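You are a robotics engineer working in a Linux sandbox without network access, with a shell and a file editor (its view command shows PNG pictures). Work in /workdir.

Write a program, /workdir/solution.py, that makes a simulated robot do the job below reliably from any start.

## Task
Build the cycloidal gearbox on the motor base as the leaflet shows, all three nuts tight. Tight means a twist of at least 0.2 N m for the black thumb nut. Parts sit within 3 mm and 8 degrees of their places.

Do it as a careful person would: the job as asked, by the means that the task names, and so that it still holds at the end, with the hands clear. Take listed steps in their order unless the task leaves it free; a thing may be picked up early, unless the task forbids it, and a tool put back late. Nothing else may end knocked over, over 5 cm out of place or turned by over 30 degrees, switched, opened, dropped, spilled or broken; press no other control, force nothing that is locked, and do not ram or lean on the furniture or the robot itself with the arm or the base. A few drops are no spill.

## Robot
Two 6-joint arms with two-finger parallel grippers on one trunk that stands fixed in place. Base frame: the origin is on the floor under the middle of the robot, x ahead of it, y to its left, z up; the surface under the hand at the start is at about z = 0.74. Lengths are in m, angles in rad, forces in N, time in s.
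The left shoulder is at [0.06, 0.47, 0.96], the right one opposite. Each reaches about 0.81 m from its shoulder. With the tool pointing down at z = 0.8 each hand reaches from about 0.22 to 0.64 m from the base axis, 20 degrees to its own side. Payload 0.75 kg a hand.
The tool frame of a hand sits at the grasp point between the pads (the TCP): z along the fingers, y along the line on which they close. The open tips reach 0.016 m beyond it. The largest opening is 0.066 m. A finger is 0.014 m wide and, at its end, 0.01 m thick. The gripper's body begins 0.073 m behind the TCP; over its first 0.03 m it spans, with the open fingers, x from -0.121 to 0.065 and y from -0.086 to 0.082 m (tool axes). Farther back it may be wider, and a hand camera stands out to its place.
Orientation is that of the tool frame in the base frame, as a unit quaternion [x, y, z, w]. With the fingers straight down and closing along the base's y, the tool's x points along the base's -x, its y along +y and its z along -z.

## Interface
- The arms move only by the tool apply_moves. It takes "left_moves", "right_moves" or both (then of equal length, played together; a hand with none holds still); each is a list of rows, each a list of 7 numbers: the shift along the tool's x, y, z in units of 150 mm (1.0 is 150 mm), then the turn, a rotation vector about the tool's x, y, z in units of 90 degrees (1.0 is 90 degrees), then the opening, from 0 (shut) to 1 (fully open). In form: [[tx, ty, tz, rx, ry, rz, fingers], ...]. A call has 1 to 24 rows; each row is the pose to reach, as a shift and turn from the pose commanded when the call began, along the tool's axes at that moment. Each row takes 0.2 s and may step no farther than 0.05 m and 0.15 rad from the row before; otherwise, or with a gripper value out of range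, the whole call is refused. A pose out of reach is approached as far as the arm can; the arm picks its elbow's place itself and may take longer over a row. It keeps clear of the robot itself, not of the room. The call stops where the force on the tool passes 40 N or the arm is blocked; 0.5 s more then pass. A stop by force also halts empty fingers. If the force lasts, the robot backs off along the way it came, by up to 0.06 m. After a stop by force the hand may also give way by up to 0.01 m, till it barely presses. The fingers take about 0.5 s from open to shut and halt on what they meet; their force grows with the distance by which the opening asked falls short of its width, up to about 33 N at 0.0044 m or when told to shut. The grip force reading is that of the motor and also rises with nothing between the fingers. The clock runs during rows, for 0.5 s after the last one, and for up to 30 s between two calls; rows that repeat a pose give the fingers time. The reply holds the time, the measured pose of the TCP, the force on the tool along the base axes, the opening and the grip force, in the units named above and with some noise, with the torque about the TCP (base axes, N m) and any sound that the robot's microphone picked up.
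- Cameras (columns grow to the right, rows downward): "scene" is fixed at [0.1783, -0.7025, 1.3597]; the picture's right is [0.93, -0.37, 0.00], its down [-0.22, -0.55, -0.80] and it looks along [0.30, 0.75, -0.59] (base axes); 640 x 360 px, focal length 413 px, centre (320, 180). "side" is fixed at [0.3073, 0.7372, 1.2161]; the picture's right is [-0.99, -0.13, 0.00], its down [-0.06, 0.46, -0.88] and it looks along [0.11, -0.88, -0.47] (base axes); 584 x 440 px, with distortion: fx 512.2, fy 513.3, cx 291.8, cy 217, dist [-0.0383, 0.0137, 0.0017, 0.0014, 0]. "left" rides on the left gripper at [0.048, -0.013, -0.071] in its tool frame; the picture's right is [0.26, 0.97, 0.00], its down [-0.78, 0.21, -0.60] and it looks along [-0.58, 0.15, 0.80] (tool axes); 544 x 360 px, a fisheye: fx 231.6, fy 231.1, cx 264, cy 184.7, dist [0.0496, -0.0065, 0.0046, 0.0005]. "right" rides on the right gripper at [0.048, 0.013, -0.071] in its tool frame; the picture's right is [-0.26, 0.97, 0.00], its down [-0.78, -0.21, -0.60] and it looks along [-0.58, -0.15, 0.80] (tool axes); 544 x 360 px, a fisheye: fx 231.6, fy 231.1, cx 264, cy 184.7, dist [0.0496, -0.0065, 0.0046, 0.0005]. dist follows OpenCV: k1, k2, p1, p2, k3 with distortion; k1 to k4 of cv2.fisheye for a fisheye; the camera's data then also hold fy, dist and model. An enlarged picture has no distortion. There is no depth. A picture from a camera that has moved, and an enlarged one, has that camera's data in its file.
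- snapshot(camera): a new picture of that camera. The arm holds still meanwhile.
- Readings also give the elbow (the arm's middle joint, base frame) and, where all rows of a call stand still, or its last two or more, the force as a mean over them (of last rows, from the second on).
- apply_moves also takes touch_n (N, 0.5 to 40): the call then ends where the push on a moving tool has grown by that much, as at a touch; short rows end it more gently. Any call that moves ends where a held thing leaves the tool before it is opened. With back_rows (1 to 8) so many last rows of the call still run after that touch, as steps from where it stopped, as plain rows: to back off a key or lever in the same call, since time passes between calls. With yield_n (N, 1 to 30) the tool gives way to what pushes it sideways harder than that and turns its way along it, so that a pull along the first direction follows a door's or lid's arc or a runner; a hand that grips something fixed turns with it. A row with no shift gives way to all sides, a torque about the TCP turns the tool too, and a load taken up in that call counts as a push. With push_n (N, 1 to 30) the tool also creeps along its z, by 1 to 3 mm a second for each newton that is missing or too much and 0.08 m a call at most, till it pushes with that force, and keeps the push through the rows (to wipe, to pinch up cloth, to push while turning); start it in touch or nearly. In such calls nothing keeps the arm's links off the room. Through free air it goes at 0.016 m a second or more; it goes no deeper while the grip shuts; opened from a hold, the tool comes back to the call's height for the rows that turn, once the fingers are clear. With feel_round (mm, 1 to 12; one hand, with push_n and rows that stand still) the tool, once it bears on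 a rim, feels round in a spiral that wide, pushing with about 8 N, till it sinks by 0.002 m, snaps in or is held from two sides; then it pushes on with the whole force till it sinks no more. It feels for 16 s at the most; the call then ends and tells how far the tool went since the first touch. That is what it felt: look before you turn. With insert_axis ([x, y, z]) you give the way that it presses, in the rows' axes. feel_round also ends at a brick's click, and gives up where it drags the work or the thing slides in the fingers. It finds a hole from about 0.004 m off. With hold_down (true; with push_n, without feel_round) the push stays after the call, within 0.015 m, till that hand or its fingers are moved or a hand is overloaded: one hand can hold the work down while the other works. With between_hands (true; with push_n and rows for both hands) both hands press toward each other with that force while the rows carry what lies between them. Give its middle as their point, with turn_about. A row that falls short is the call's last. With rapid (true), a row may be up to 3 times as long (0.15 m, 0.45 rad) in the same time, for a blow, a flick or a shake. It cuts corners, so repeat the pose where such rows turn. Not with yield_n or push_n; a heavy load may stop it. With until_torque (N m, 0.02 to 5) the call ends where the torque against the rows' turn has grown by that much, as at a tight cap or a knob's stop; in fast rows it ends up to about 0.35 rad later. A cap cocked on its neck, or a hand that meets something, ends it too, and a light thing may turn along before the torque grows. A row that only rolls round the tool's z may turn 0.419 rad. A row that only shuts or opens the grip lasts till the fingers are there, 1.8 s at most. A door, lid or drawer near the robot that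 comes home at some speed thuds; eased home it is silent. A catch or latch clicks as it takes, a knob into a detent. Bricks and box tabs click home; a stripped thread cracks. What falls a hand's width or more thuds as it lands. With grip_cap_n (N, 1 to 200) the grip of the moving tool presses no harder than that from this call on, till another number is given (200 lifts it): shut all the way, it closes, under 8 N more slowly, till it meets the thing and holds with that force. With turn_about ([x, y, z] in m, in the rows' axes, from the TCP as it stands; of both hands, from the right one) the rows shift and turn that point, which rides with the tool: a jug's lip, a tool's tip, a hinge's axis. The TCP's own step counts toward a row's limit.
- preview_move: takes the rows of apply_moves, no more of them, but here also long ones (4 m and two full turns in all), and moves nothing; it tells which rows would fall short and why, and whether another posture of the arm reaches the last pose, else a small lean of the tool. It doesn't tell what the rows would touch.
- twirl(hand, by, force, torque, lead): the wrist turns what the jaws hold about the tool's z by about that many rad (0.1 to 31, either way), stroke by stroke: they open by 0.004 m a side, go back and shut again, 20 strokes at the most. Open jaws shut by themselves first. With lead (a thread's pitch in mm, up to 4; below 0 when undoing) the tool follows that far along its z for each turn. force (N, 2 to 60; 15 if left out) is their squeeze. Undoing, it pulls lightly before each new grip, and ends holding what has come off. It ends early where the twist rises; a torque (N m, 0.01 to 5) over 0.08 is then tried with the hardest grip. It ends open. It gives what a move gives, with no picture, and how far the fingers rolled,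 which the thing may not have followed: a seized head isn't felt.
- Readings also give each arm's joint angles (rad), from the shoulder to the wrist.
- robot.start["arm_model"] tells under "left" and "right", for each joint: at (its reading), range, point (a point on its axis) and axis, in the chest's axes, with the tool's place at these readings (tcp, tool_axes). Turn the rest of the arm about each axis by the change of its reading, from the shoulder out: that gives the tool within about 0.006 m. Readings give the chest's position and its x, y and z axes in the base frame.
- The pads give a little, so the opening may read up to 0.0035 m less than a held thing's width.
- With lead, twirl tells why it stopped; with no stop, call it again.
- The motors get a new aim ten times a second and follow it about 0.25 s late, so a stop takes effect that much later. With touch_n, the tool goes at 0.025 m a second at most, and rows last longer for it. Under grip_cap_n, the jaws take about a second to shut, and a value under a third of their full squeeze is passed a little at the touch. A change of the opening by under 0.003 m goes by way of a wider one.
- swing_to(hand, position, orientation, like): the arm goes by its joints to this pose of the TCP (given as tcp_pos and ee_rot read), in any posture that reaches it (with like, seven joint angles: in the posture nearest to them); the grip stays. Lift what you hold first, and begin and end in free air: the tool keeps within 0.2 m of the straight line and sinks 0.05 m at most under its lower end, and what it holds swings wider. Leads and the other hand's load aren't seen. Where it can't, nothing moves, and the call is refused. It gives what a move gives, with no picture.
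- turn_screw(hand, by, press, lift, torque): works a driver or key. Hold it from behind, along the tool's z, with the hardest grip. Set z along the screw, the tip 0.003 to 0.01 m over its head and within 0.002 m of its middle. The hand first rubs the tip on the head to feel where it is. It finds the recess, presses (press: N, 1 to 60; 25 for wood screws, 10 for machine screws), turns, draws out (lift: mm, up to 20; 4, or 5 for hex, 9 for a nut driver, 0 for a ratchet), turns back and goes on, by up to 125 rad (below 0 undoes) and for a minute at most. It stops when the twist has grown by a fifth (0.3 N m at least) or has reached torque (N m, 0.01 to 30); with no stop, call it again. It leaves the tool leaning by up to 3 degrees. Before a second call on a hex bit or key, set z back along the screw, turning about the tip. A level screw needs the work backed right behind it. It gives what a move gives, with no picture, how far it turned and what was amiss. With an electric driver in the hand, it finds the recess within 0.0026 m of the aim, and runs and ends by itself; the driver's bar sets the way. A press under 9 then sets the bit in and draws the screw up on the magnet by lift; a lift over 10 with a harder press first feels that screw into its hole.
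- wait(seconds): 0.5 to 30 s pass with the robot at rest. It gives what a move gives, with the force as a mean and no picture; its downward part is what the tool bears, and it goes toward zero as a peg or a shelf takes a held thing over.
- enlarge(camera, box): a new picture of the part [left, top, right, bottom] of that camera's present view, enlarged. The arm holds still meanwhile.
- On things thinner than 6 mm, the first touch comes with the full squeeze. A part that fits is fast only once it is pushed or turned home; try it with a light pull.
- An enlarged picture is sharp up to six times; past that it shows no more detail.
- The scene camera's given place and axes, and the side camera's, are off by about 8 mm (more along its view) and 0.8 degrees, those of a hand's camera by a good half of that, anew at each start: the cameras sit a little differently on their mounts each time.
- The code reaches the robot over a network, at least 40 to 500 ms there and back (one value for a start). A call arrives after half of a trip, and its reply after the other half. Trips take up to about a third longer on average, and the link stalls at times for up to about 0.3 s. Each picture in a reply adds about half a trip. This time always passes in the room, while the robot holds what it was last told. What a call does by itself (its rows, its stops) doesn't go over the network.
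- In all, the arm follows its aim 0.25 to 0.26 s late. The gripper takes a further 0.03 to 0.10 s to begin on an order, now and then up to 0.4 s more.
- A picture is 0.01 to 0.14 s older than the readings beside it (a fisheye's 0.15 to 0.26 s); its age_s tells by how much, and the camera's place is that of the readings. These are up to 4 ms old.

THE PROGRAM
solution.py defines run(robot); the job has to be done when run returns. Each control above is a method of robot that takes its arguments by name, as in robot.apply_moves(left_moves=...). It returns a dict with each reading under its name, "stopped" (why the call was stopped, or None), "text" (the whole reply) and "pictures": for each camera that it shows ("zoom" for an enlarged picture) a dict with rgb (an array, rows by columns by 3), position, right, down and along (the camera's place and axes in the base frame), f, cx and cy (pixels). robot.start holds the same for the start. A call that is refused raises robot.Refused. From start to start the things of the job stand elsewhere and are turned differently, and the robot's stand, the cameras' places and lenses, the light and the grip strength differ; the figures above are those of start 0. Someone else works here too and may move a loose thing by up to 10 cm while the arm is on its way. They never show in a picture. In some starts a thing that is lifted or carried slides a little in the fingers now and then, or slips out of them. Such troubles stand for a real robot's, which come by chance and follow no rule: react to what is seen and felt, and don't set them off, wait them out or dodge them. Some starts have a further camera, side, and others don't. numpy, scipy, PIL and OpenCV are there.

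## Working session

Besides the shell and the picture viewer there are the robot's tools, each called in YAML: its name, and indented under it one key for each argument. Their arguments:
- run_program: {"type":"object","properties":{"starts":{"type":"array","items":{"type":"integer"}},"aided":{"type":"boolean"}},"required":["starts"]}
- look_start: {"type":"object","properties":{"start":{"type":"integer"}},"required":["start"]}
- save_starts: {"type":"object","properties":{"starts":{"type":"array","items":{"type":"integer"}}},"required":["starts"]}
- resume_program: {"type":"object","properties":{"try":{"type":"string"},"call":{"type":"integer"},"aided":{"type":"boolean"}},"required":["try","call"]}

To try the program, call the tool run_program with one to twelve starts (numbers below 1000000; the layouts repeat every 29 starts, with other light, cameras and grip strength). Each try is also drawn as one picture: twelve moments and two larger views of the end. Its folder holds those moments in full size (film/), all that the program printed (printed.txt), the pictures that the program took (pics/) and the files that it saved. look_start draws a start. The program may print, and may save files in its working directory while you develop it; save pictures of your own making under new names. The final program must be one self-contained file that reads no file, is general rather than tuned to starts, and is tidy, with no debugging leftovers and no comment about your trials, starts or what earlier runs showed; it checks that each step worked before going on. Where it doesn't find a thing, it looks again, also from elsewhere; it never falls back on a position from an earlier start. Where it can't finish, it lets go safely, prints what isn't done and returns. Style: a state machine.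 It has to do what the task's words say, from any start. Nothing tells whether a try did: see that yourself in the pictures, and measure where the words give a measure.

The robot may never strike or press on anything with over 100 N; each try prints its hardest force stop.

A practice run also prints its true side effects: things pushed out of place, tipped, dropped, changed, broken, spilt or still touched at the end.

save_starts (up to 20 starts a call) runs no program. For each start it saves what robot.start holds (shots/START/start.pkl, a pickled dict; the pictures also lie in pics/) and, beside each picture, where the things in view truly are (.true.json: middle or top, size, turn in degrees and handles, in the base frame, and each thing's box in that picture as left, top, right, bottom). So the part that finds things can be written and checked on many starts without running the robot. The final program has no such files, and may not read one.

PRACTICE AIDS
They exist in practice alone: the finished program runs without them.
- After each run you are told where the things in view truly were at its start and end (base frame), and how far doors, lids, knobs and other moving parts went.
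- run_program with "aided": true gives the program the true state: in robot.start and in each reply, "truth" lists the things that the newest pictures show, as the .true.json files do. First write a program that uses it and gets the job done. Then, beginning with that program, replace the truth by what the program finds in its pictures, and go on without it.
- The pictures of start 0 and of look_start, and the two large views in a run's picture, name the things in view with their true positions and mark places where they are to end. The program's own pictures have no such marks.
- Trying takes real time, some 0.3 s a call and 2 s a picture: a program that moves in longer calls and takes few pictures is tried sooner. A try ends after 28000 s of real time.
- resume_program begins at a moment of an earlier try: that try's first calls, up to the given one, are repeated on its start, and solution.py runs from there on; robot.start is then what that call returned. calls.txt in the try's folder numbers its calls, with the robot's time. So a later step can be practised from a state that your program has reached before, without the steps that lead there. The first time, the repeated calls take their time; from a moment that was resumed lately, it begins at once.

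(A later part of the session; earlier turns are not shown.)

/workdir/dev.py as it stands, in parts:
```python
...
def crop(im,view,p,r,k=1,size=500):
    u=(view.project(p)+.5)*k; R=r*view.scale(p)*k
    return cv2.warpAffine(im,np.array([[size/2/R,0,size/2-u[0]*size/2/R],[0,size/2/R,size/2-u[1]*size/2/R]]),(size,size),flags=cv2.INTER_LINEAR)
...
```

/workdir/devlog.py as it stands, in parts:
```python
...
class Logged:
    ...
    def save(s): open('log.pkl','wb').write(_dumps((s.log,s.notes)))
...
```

run_program:
  starts: [36,37,38,39]

```text
start 36: the program ran to its end; ended at 1745 s after 887 calls; force stops 0; side effects: none; picture: runs/051_start36/film.png
truly, at the start (base frame, m): brass cam middle [0.273, -0.041, 0.751], turned 74.0 degrees; steel roller middle [0.558, 0.132, 0.758], turned -111.0 degrees; steel roller middle [0.296, 0.05, 0.758], turned 127.0 degrees; steel roller middle [0.514, 0.127, 0.758], turned -10.0 degrees; steel roller middle [0.629, 0.221, 0.758], turned -180.0 degrees; steel roller middle [0.406, 0.163, 0.758], turned 76.0 degrees; steel roller middle [0.574, 0.195, 0.758], turned -26.0 degrees; steel roller middle [0.493, -0.077, 0.758], turned -22.0 degrees; green lobed disc middle [0.444, 0.24, 0.751], turned 9.0 degrees; purple output flange middle [0.537, 0.282, 0.768], turned 161.0 degrees; clear cover middle [0.579, -0.226, 0.75], turned 122.0 degrees; black thumb nut middle [0.559, -0.064, 0.748], turned 111.0 degrees; black thumb nut middle [0.351, -0.097, 0.748], turned -86.0 degrees; black thumb nut middle [0.285, -0.276, 0.748], turned 50.0 degrees; motor base middle [0.455, 0.03, 0.795], turned -90.0 degrees; roller holder middle [0.34, 0.22, 0.749], turned -90.0 degrees
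truly, at the end (base frame, m): brass cam middle [0.459, 0.027, 0.815], turned -93.0 degrees; steel roller middle [0.432, 0.01, 0.812], turned -142.0 degrees; steel roller middle [0.447, 0.059, 0.812], turned 171.0 degrees; steel roller middle [0.492, 0.034, 0.812], turned -3.0 degrees; steel roller middle [0.484, 0.007, 0.812], turned 127.0 degrees; steel roller middle [0.475, 0.057, 0.812], turned 86.0 degrees; steel roller middle [0.428, 0.038, 0.812], turned -49.0 degrees; steel roller middle [0.457, -0.004, 0.812], turned -48.0 degrees; green lobed disc middle [0.459, 0.027, 0.815], turned -32.0 degrees; purple output flange middle [0.459, 0.029, 0.834], turned 90.0 degrees; clear cover middle [0.453, 0.018, 0.842], turned 147.0 degrees; black thumb nut middle [0.427, -0.02, 0.846], turned 86.0 degrees; black thumb nut middle [0.517, 0.025, 0.846], turned -109.0 degrees; black thumb nut middle [0.433, 0.08, 0.846], turned 156.0 degrees; brass collet middle [0.335, -0.44, 0.766], turned -90.0 degrees; blue lock pin middle [0.33, 0.508, 0.755], turned -90.0 degrees
A nut is tight, at a twist of 0.32 N m.
A nut is tight, at a twist of 0.31 N m.
A nut is tight, at a twist of 0.31 N m.
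The gearbox is built and its three nuts are tight.

start 37: the program ran to its end; ended at 1677 s after 789 calls; force stops 0; side effects: none; picture: runs/051_start37/film.png
truly, at the start (base frame, m): brass cam middle [0.59, 0.167, 0.751], turned 132.0 degrees; steel roller middle [0.642, -0.014, 0.758], turned 78.0 degrees; steel roller middle [0.445, 0.063, 0.758], turned 132.0 degrees; steel roller middle [0.408, 0.048, 0.758], turned -155.0 degrees; steel roller middle [0.298, -0.003, 0.758], turned -144.0 degrees; steel roller middle [0.591, 0.063, 0.758], turned -15.0 degrees; steel roller middle [0.521, 0.114, 0.758], turned 46.0 degrees; steel roller middle [0.527, -0.207, 0.758], turned 111.0 degrees; green lobed disc middle [0.316, -0.166, 0.751], turned -10.0 degrees; purple output flange middle [0.571, -0.03, 0.768], turned -158.0 degrees; clear cover middle [0.593, -0.329, 0.75], turned -88.0 degrees; black thumb nut middle [0.364, -0.324, 0.748], turned 15.0 degrees; black thumb nut middle [0.473, -0.28, 0.748], turned -68.0 degrees; black thumb nut middle [0.449, -0.222, 0.748], turned 85.0 degrees; roller holder middle [0.34, 0.12, 0.749], turned -90.0 degrees; motor base middle [0.455, -0.07, 0.795], turned -90.0 degrees
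truly, at the end (base frame, m): brass cam middle [0.459, -0.073, 0.815], turned -92.0 degrees; steel roller middle [0.491, -0.066, 0.812], turned 122.0 degrees; steel roller middle [0.446, -0.041, 0.812], turned 127.0 degrees; steel roller middle [0.457, -0.104, 0.812], turned -178.0 degrees; steel roller middle [0.483, -0.093, 0.812], turned 141.0 degrees; steel roller middle [0.427, -0.062, 0.812], turned -10.0 degrees; steel roller middle [0.475, -0.042, 0.812], turned 32.0 degrees; steel roller middle [0.432, -0.09, 0.812], turned 138.0 degrees; green lobed disc middle [0.459, -0.073, 0.815], turned 26.0 degrees; purple output flange middle [0.459, -0.071, 0.834], turned 147.0 degrees; clear cover middle [0.472, -0.072, 0.842], turned -93.0 degrees; black thumb nut middle [0.427, -0.12, 0.846], turned -72.0 degrees; black thumb nut middle [0.433, -0.019, 0.846], turned -81.0 degrees; black thumb nut middle [0.517, -0.075, 0.846], turned 62.0 degrees; blue lock pin middle [0.33, 0.408, 0.755], turned -90.0 degrees; blue lock pin middle [0.33, 0.452, 0.755], turned -90.0 degrees
A nut is tight, at a twist of 0.32 N m.
A nut is tight, at a twist of 0.34 N m.
A nut is tight, at a twist of 0.33 N m.
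The gearbox is built and its three nuts are tight.

start 38: the program ran to its end; ended at 1806 s after 933 calls; force stops 0; side effects: none; picture: runs/051_start38/film.png
truly, at the start (base frame, m): brass cam middle [0.567, -0.035, 0.751], turned -1.0 degrees; steel roller middle [0.305, 0.257, 0.758], turned 59.0 degrees; steel roller middle [0.473, 0.19, 0.758], turned 135.0 degrees; steel roller middle [0.35, 0.242, 0.758], turned -86.0 degrees; steel roller middle [0.357, 0.003, 0.758], turned -174.0 degrees; steel roller middle [0.516, 0.054, 0.758], turned 121.0 degrees; steel roller middle [0.433, 0.09, 0.758], turned -147.0 degrees; steel roller middle [0.345, -0.097, 0.758], turned 149.0 degrees; green lobed disc middle [0.614, 0.166, 0.751], turned -76.0 degrees; purple output flange middle [0.605, -0.131, 0.768], turned 169.0 degrees; clear cover middle [0.606, -0.294, 0.75], turned 12.0 degrees; black thumb nut middle [0.454, 0.048, 0.748], turned 51.0 degrees; black thumb nut middle [0.307, -0.35, 0.748], turned 169.0 degrees; black thumb nut middle [0.467, -0.238, 0.748], turned 53.0 degrees; roller holder middle [0.34, 0.12, 0.749], turned -90.0 degrees; motor base middle [0.455, -0.07, 0.795], turned -90.0 degrees
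truly, at the end (base frame, m): brass cam middle [0.456, -0.071, 0.815], turned -91.0 degrees; steel roller middle [0.488, -0.062, 0.812], turned -81.0 degrees; steel roller middle [0.471, -0.039, 0.812], turned 24.0 degrees; steel roller middle [0.431, -0.09, 0.812], turned 123.0 degrees; steel roller middle [0.482, -0.089, 0.812], turned -165.0 degrees; steel roller middle [0.424, -0.062, 0.812], turned 128.0 degrees; steel roller middle [0.442, -0.039, 0.812], turned -158.0 degrees; steel roller middle [0.456, -0.102, 0.812], turned 178.0 degrees; green lobed disc middle [0.456, -0.071, 0.815], turned -90.0 degrees; purple output flange middle [0.457, -0.069, 0.834], turned 149.0 degrees; clear cover middle [0.47, -0.069, 0.842], turned -90.0 degrees; black thumb nut middle [0.427, -0.019, 0.846], turned 22.0 degrees; black thumb nut middle [0.427, -0.119, 0.846], turned 96.0 degrees; black thumb nut middle [0.514, -0.069, 0.846], turned 65.0 degrees; blue lock pin middle [0.331, 0.408, 0.755], turned -90.0 degrees; blue lock pin middle [0.331, 0.452, 0.755], turned -90.0 degrees
Setback: stopped in row 6 (right hand): the held thing left the tool; the commanded pose is now the measured one
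Setback: the cover is not in the fingers
A nut is tight, at a twist of 0.35 N m.
A nut is tight, at a twist of 0.35 N m.
A nut is tight, at a twist of 0.32 N m.
The gearbox is built and its three nuts are tight.

start 39: the program ran to its end; ended at 2100 s after 924 calls; force stops 0; side effects: none; picture: runs/051_start39/film.png
truly, at the start (base frame, m): brass cam middle [0.291, -0.022, 0.751], turned 106.0 degrees; steel roller middle [0.461, 0.348, 0.758], turned 146.0 degrees; steel roller middle [0.471, 0.298, 0.758], turned 31.0 degrees; steel roller middle [0.51, 0.144, 0.758], turned 139.0 degrees; steel roller middle [0.411, 0.233, 0.758], turned -41.0 degrees; steel roller middle [0.303, 0.295, 0.758], turned -134.0 degrees; steel roller middle [0.635, 0.117, 0.758], turned -44.0 degrees; steel roller middle [0.679, 0.202, 0.758], turned -128.0 degrees; green lobed disc middle [0.606, -0.068, 0.751], turned -9.0 degrees; purple output flange middle [0.374, -0.105, 0.768], turned -68.0 degrees; clear cover middle [0.536, -0.214, 0.75], turned 152.0 degrees; black thumb nut middle [0.311, -0.137, 0.748], turned 97.0 degrees; black thumb nut middle [0.397, -0.259, 0.748], turned 36.0 degrees; black thumb nut middle [0.299, -0.09, 0.748], turned 106.0 degrees; motor base middle [0.455, 0.03, 0.795], turned -90.0 degrees; roller holder middle [0.315, 0.215, 0.749], turned -94.0 degrees
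truly, at the end (base frame, m): brass cam middle [0.469, 0.015, 0.815], turned -105.0 degrees; steel roller middle [0.502, 0.016, 0.812], turned -26.0 degrees; steel roller middle [0.463, 0.05, 0.812], turned 41.0 degrees; steel roller middle [0.491, 0.042, 0.812], turned 131.0 degrees; steel roller middle [0.439, 0.004, 0.812], turned -87.0 degrees; steel roller middle [0.44, 0.033, 0.812], turned -162.0 degrees; steel roller middle [0.489, -0.009, 0.812], turned -72.0 degrees; steel roller middle [0.46, -0.014, 0.812], turned 152.0 degrees; green lobed disc middle [0.468, 0.015, 0.815], turned 16.0 degrees; purple output flange middle [0.469, 0.017, 0.834], turned -45.0 degrees; clear cover middle [0.46, 0.008, 0.842], turned 134.0 degrees; black thumb nut middle [0.525, 0.002, 0.846], turned -91.0 degrees; black thumb nut middle [0.428, -0.023, 0.846], turned 79.0 degrees; black thumb nut middle [0.454, 0.073, 0.846], turned 82.0 degrees; brass collet middle [0.335, -0.44, 0.766], turned -90.0 degrees; blue lock pin middle [0.331, 0.508, 0.755], turned -90.0 degrees
A nut is tight, at a twist of 0.38 N m.
Setback: the fingers do not close on the nut
A nut is tight, at a twist of 0.35 N m.
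A nut is tight, at a twist of 0.40 N m.
The gearbox is built and its three nuts are tight.
```

```bash
cd /workdir; python3 - <<'E'
from PIL import Image
s=Image.new('RGB',(1280,1600))
for k,n in enumerate((36,37,38,39)):
    im=Image.open(f'runs/051_start{n}/film.png'); s.paste(im.crop((0,600,1280,1000)),(0,400*k))
s.save('/tmp/ends.png')
E
```

```text
(no output)
```

View /tmp/ends.png

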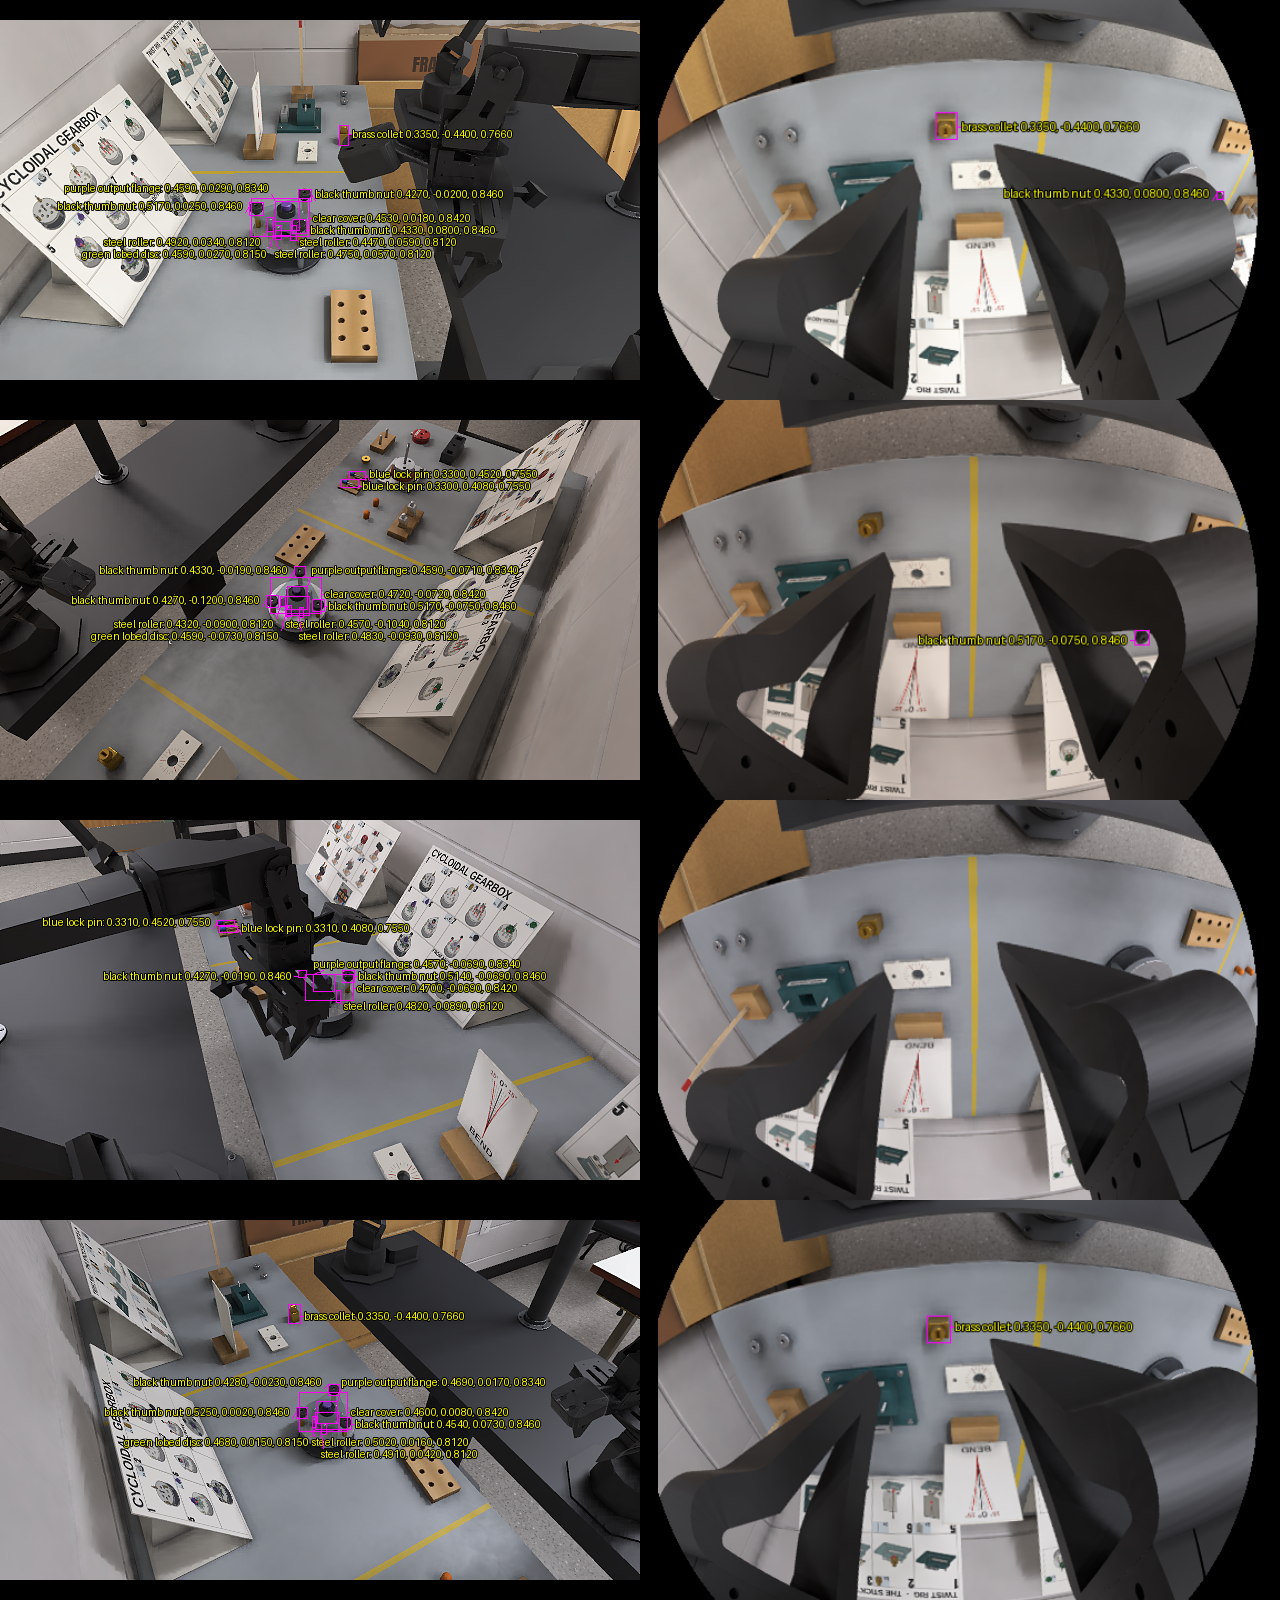

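run_program:
  starts: [40,41,42]

```text
start 40: the program ran to its end; ended at 1397 s after 738 calls; force stops 0; side effects: none; picture: runs/052_start40/film.png
truly, at the start (base frame, m): brass cam middle [0.448, 0.119, 0.751], turned -15.0 degrees; steel roller middle [0.568, 0.061, 0.758], turned 99.0 degrees; steel roller middle [0.503, 0.045, 0.758], turned -134.0 degrees; steel roller middle [0.519, 0.117, 0.758], turned 132.0 degrees; steel roller middle [0.259, -0.007, 0.758], turned -160.0 degrees; steel roller middle [0.356, 0.138, 0.758], turned 57.0 degrees; steel roller middle [0.391, -0.174, 0.758], turned 165.0 degrees; steel roller middle [0.582, 0.182, 0.758], turned -87.0 degrees; green lobed disc middle [0.444, 0.191, 0.751], turned -120.0 degrees; purple output flange middle [0.587, -0.032, 0.768], turned -166.0 degrees; clear cover middle [0.488, -0.191, 0.75], turned -79.0 degrees; black thumb nut middle [0.279, -0.074, 0.748], turned 158.0 degrees; black thumb nut middle [0.244, 0.066, 0.748], turned 128.0 degrees; black thumb nut middle [0.322, -0.249, 0.748], turned -18.0 degrees; roller holder middle [0.29, 0.17, 0.749], turned -90.0 degrees; motor base middle [0.405, -0.02, 0.795], turned -90.0 degrees
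truly, at the end (base frame, m): brass cam middle [0.409, -0.023, 0.815], turned -88.0 degrees; steel roller middle [0.441, -0.015, 0.812], turned 77.0 degrees; steel roller middle [0.382, -0.041, 0.812], turned -149.0 degrees; steel roller middle [0.377, -0.013, 0.812], turned 111.0 degrees; steel roller middle [0.434, -0.043, 0.812], turned 108.0 degrees; steel roller middle [0.395, 0.009, 0.812], turned 65.0 degrees; steel roller middle [0.408, -0.054, 0.812], turned -176.0 degrees; steel roller middle [0.424, 0.008, 0.812], turned -58.0 degrees; green lobed disc middle [0.409, -0.023, 0.815], turned -151.0 degrees; purple output flange middle [0.409, -0.021, 0.834], turned -152.0 degrees; clear cover middle [0.422, -0.022, 0.842], turned -92.0 degrees; black thumb nut middle [0.381, 0.029, 0.846], turned 134.0 degrees; black thumb nut middle [0.466, -0.023, 0.846], turned -9.0 degrees; black thumb nut middle [0.378, -0.071, 0.846], turned -65.0 degrees; brass collet middle [0.285, -0.49, 0.766], turned -90.0 degrees; blue lock pin middle [0.281, 0.458, 0.755], turned -90.0 degrees
A nut is tight, at a twist of 0.42 N m.
A nut is tight, at a twist of 0.41 N m.
A nut is tight, at a twist of 0.42 N m.
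The gearbox is built and its three nuts are tight.

start 41: the program ran to its end; ended at 1372 s after 734 calls; force stops 0; side effects: none; picture: runs/052_start41/film.png
truly, at the start (base frame, m): brass cam middle [0.59, 0.102, 0.751], turned 59.0 degrees; steel roller middle [0.38, 0.357, 0.758], turned -119.0 degrees; steel roller middle [0.263, 0.396, 0.758], turned 165.0 degrees; steel roller middle [0.403, 0.191, 0.758], turned -70.0 degrees; steel roller middle [0.312, 0.392, 0.758], turned 18.0 degrees; steel roller middle [0.532, 0.319, 0.758], turned -40.0 degrees; steel roller middle [0.525, 0.144, 0.758], turned -157.0 degrees; steel roller middle [0.472, 0.321, 0.758], turned -7.0 degrees; green lobed disc middle [0.464, 0.215, 0.751], turned -65.0 degrees; purple output flange middle [0.479, 0.385, 0.768], turned -58.0 degrees; clear cover middle [0.523, -0.11, 0.75], turned 43.0 degrees; black thumb nut middle [0.399, -0.069, 0.748], turned -156.0 degrees; black thumb nut middle [0.48, -0.232, 0.748], turned 112.0 degrees; black thumb nut middle [0.331, -0.229, 0.748], turned -50.0 degrees; motor base middle [0.405, 0.08, 0.795], turned -90.0 degrees; roller holder middle [0.29, 0.27, 0.749], turned -90.0 degrees
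truly, at the end (base frame, m): brass cam middle [0.406, 0.075, 0.815], turned -91.0 degrees; steel roller middle [0.374, 0.085, 0.812], turned -170.0 degrees; steel roller middle [0.392, 0.107, 0.812], turned -137.0 degrees; steel roller middle [0.38, 0.057, 0.812], turned -109.0 degrees; steel roller middle [0.405, 0.044, 0.812], turned 105.0 degrees; steel roller middle [0.42, 0.107, 0.812], turned -33.0 degrees; steel roller middle [0.438, 0.085, 0.812], turned -170.0 degrees; steel roller middle [0.431, 0.057, 0.812], turned -17.0 degrees; green lobed disc middle [0.406, 0.075, 0.815], turned -90.0 degrees; purple output flange middle [0.406, 0.078, 0.834], turned -30.0 degrees; clear cover middle [0.399, 0.067, 0.842], turned 150.0 degrees; black thumb nut middle [0.464, 0.077, 0.846], turned 156.0 degrees; black thumb nut middle [0.377, 0.128, 0.846], turned 178.0 degrees; black thumb nut middle [0.376, 0.028, 0.846], turned 10.0 degrees; brass collet middle [0.285, -0.39, 0.766], turned -90.0 degrees; blue lock pin middle [0.28, 0.558, 0.755], turned -90.0 degrees
A nut is tight, at a twist of 0.42 N m.
A nut is tight, at a twist of 0.42 N m.
A nut is tight, at a twist of 0.43 N m.
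The gearbox is built and its three nuts are tight.

start 42: the program ran to its end; ended at 1780 s after 766 calls; force stops 0; side effects: none; picture: runs/052_start42/film.png
truly, at the start (base frame, m): brass cam middle [0.354, -0.184, 0.751], turned -6.0 degrees; steel roller middle [0.418, 0.171, 0.758], turned -44.0 degrees; steel roller middle [0.426, 0.126, 0.758], turned -163.0 degrees; steel roller middle [0.41, 0.025, 0.758], turned -142.0 degrees; steel roller middle [0.285, -0.151, 0.758], turned -93.0 degrees; steel roller middle [0.563, -0.011, 0.758], turned 22.0 degrees; steel roller middle [0.519, -0.004, 0.758], turned -176.0 degrees; steel roller middle [0.55, 0.113, 0.758], turned -30.0 degrees; green lobed disc middle [0.537, 0.052, 0.751], turned -9.0 degrees; purple output flange middle [0.302, -0.079, 0.768], turned 43.0 degrees; clear cover middle [0.443, -0.343, 0.75], turned 6.0 degrees; black thumb nut middle [0.48, -0.227, 0.748], turned -178.0 degrees; black thumb nut middle [0.299, -0.296, 0.748], turned 132.0 degrees; black thumb nut middle [0.568, -0.276, 0.748], turned -61.0 degrees; roller holder middle [0.34, 0.07, 0.749], turned -90.0 degrees; motor base middle [0.455, -0.12, 0.795], turned -90.0 degrees
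truly, at the end (base frame, m): brass cam middle [0.452, -0.122, 0.815], turned -89.0 degrees; steel roller middle [0.437, -0.09, 0.812], turned -121.0 degrees; steel roller middle [0.453, -0.153, 0.812], turned 148.0 degrees; steel roller middle [0.466, -0.09, 0.812], turned -149.0 degrees; steel roller middle [0.427, -0.141, 0.812], turned -83.0 degrees; steel roller middle [0.478, -0.14, 0.812], turned 62.0 degrees; steel roller middle [0.484, -0.112, 0.812], turned 175.0 degrees; steel roller middle [0.42, -0.113, 0.812], turned -3.0 degrees; green lobed disc middle [0.452, -0.121, 0.815], turned -29.0 degrees; purple output flange middle [0.452, -0.12, 0.834], turned 31.0 degrees; clear cover middle [0.445, -0.108, 0.842], turned 31.0 degrees; black thumb nut middle [0.51, -0.119, 0.846], turned 110.0 degrees; black thumb nut middle [0.422, -0.07, 0.846], turned 61.0 degrees; black thumb nut middle [0.424, -0.17, 0.846], turned -94.0 degrees; blue lock pin middle [0.33, 0.402, 0.755], turned -90.0 degrees; blue lock pin middle [0.33, 0.358, 0.755], turned -90.0 degrees
A nut is tight, at a twist of 0.47 N m.
A nut is tight, at a twist of 0.42 N m.
A nut is tight, at a twist of 0.44 N m.
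The gearbox is built and its three nuts are tight.
```

```bash
cd /workdir; cmp solution.py runs/052_start42/solution.py && cmp solution.py runs/051_start36/solution.py && echo same; grep -nE "open\(|pickle|truth|imwrite|imread|devlog|TODO" solution.py; grep -n "^import\|^from" solution.py; for n in 33 34 35; do echo == $n; cat runs/050_start$n/printed.txt; done; python3 - <<'E'
from PIL import Image
s=Image.new('RGB',(1280,1200))
for k,n in enumerate((40,41,42)):
    im=Image.open(f'runs/052_start{n}/film.png'); s.paste(im.crop((0,600,1280,1000)),(0,400*k))
s.save('/tmp/ends.png')
E
```

```text
same
7:import copy
8:import itertools
10:import cv2
11:import numpy as np
12:from scipy.optimize import least_squares, linear_sum_assignment, minimize
13:from scipy.spatial import ConvexHull
14:from scipy.spatial.transform import Rotation
== 33
A nut is tight, at a twist of 0.28 N m.
A nut is tight, at a twist of 0.34 N m.
A nut is tight, at a twist of 0.30 N m.
The gearbox is built and its three nuts are tight.
== 34
A nut is tight, at a twist of 0.43 N m.
A nut is tight, at a twist of 0.43 N m.
A nut is tight, at a twist of 0.44 N m.
The gearbox is built and its three nuts are tight.
== 35
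Setback: the cam is not where it was seen
A nut is tight, at a twist of 0.40 N m.
A nut is tight, at a twist of 0.43 N m.
A nut is tight, at a twist of 0.44 N m.
The gearbox is built and its three nuts are tight.
```

View /tmp/ends.png

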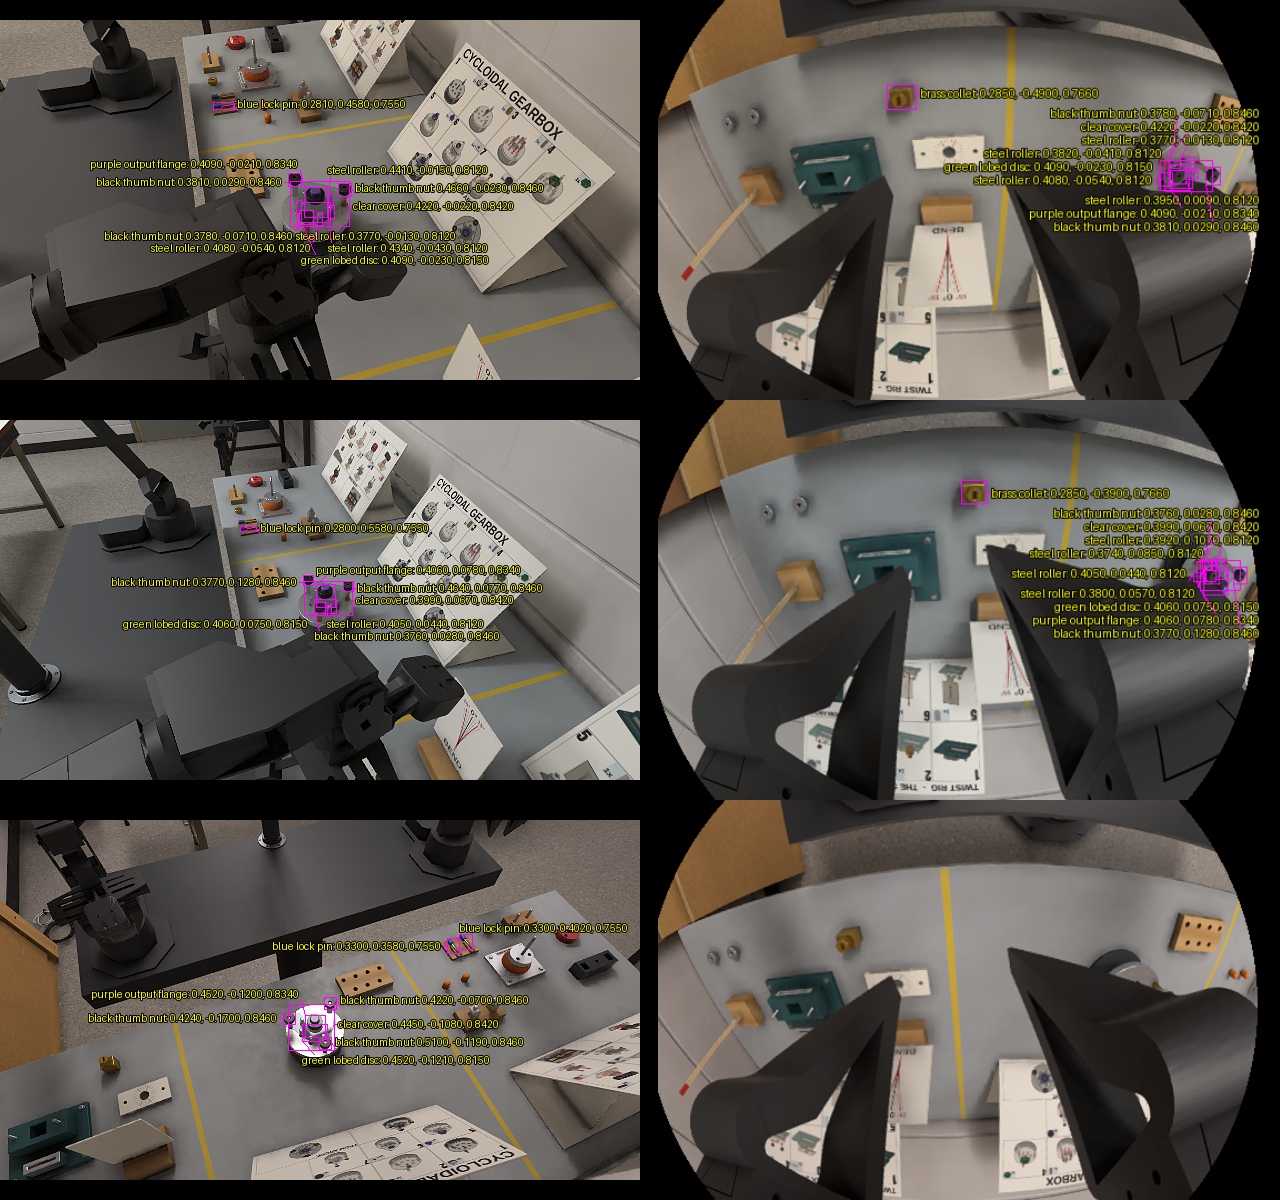

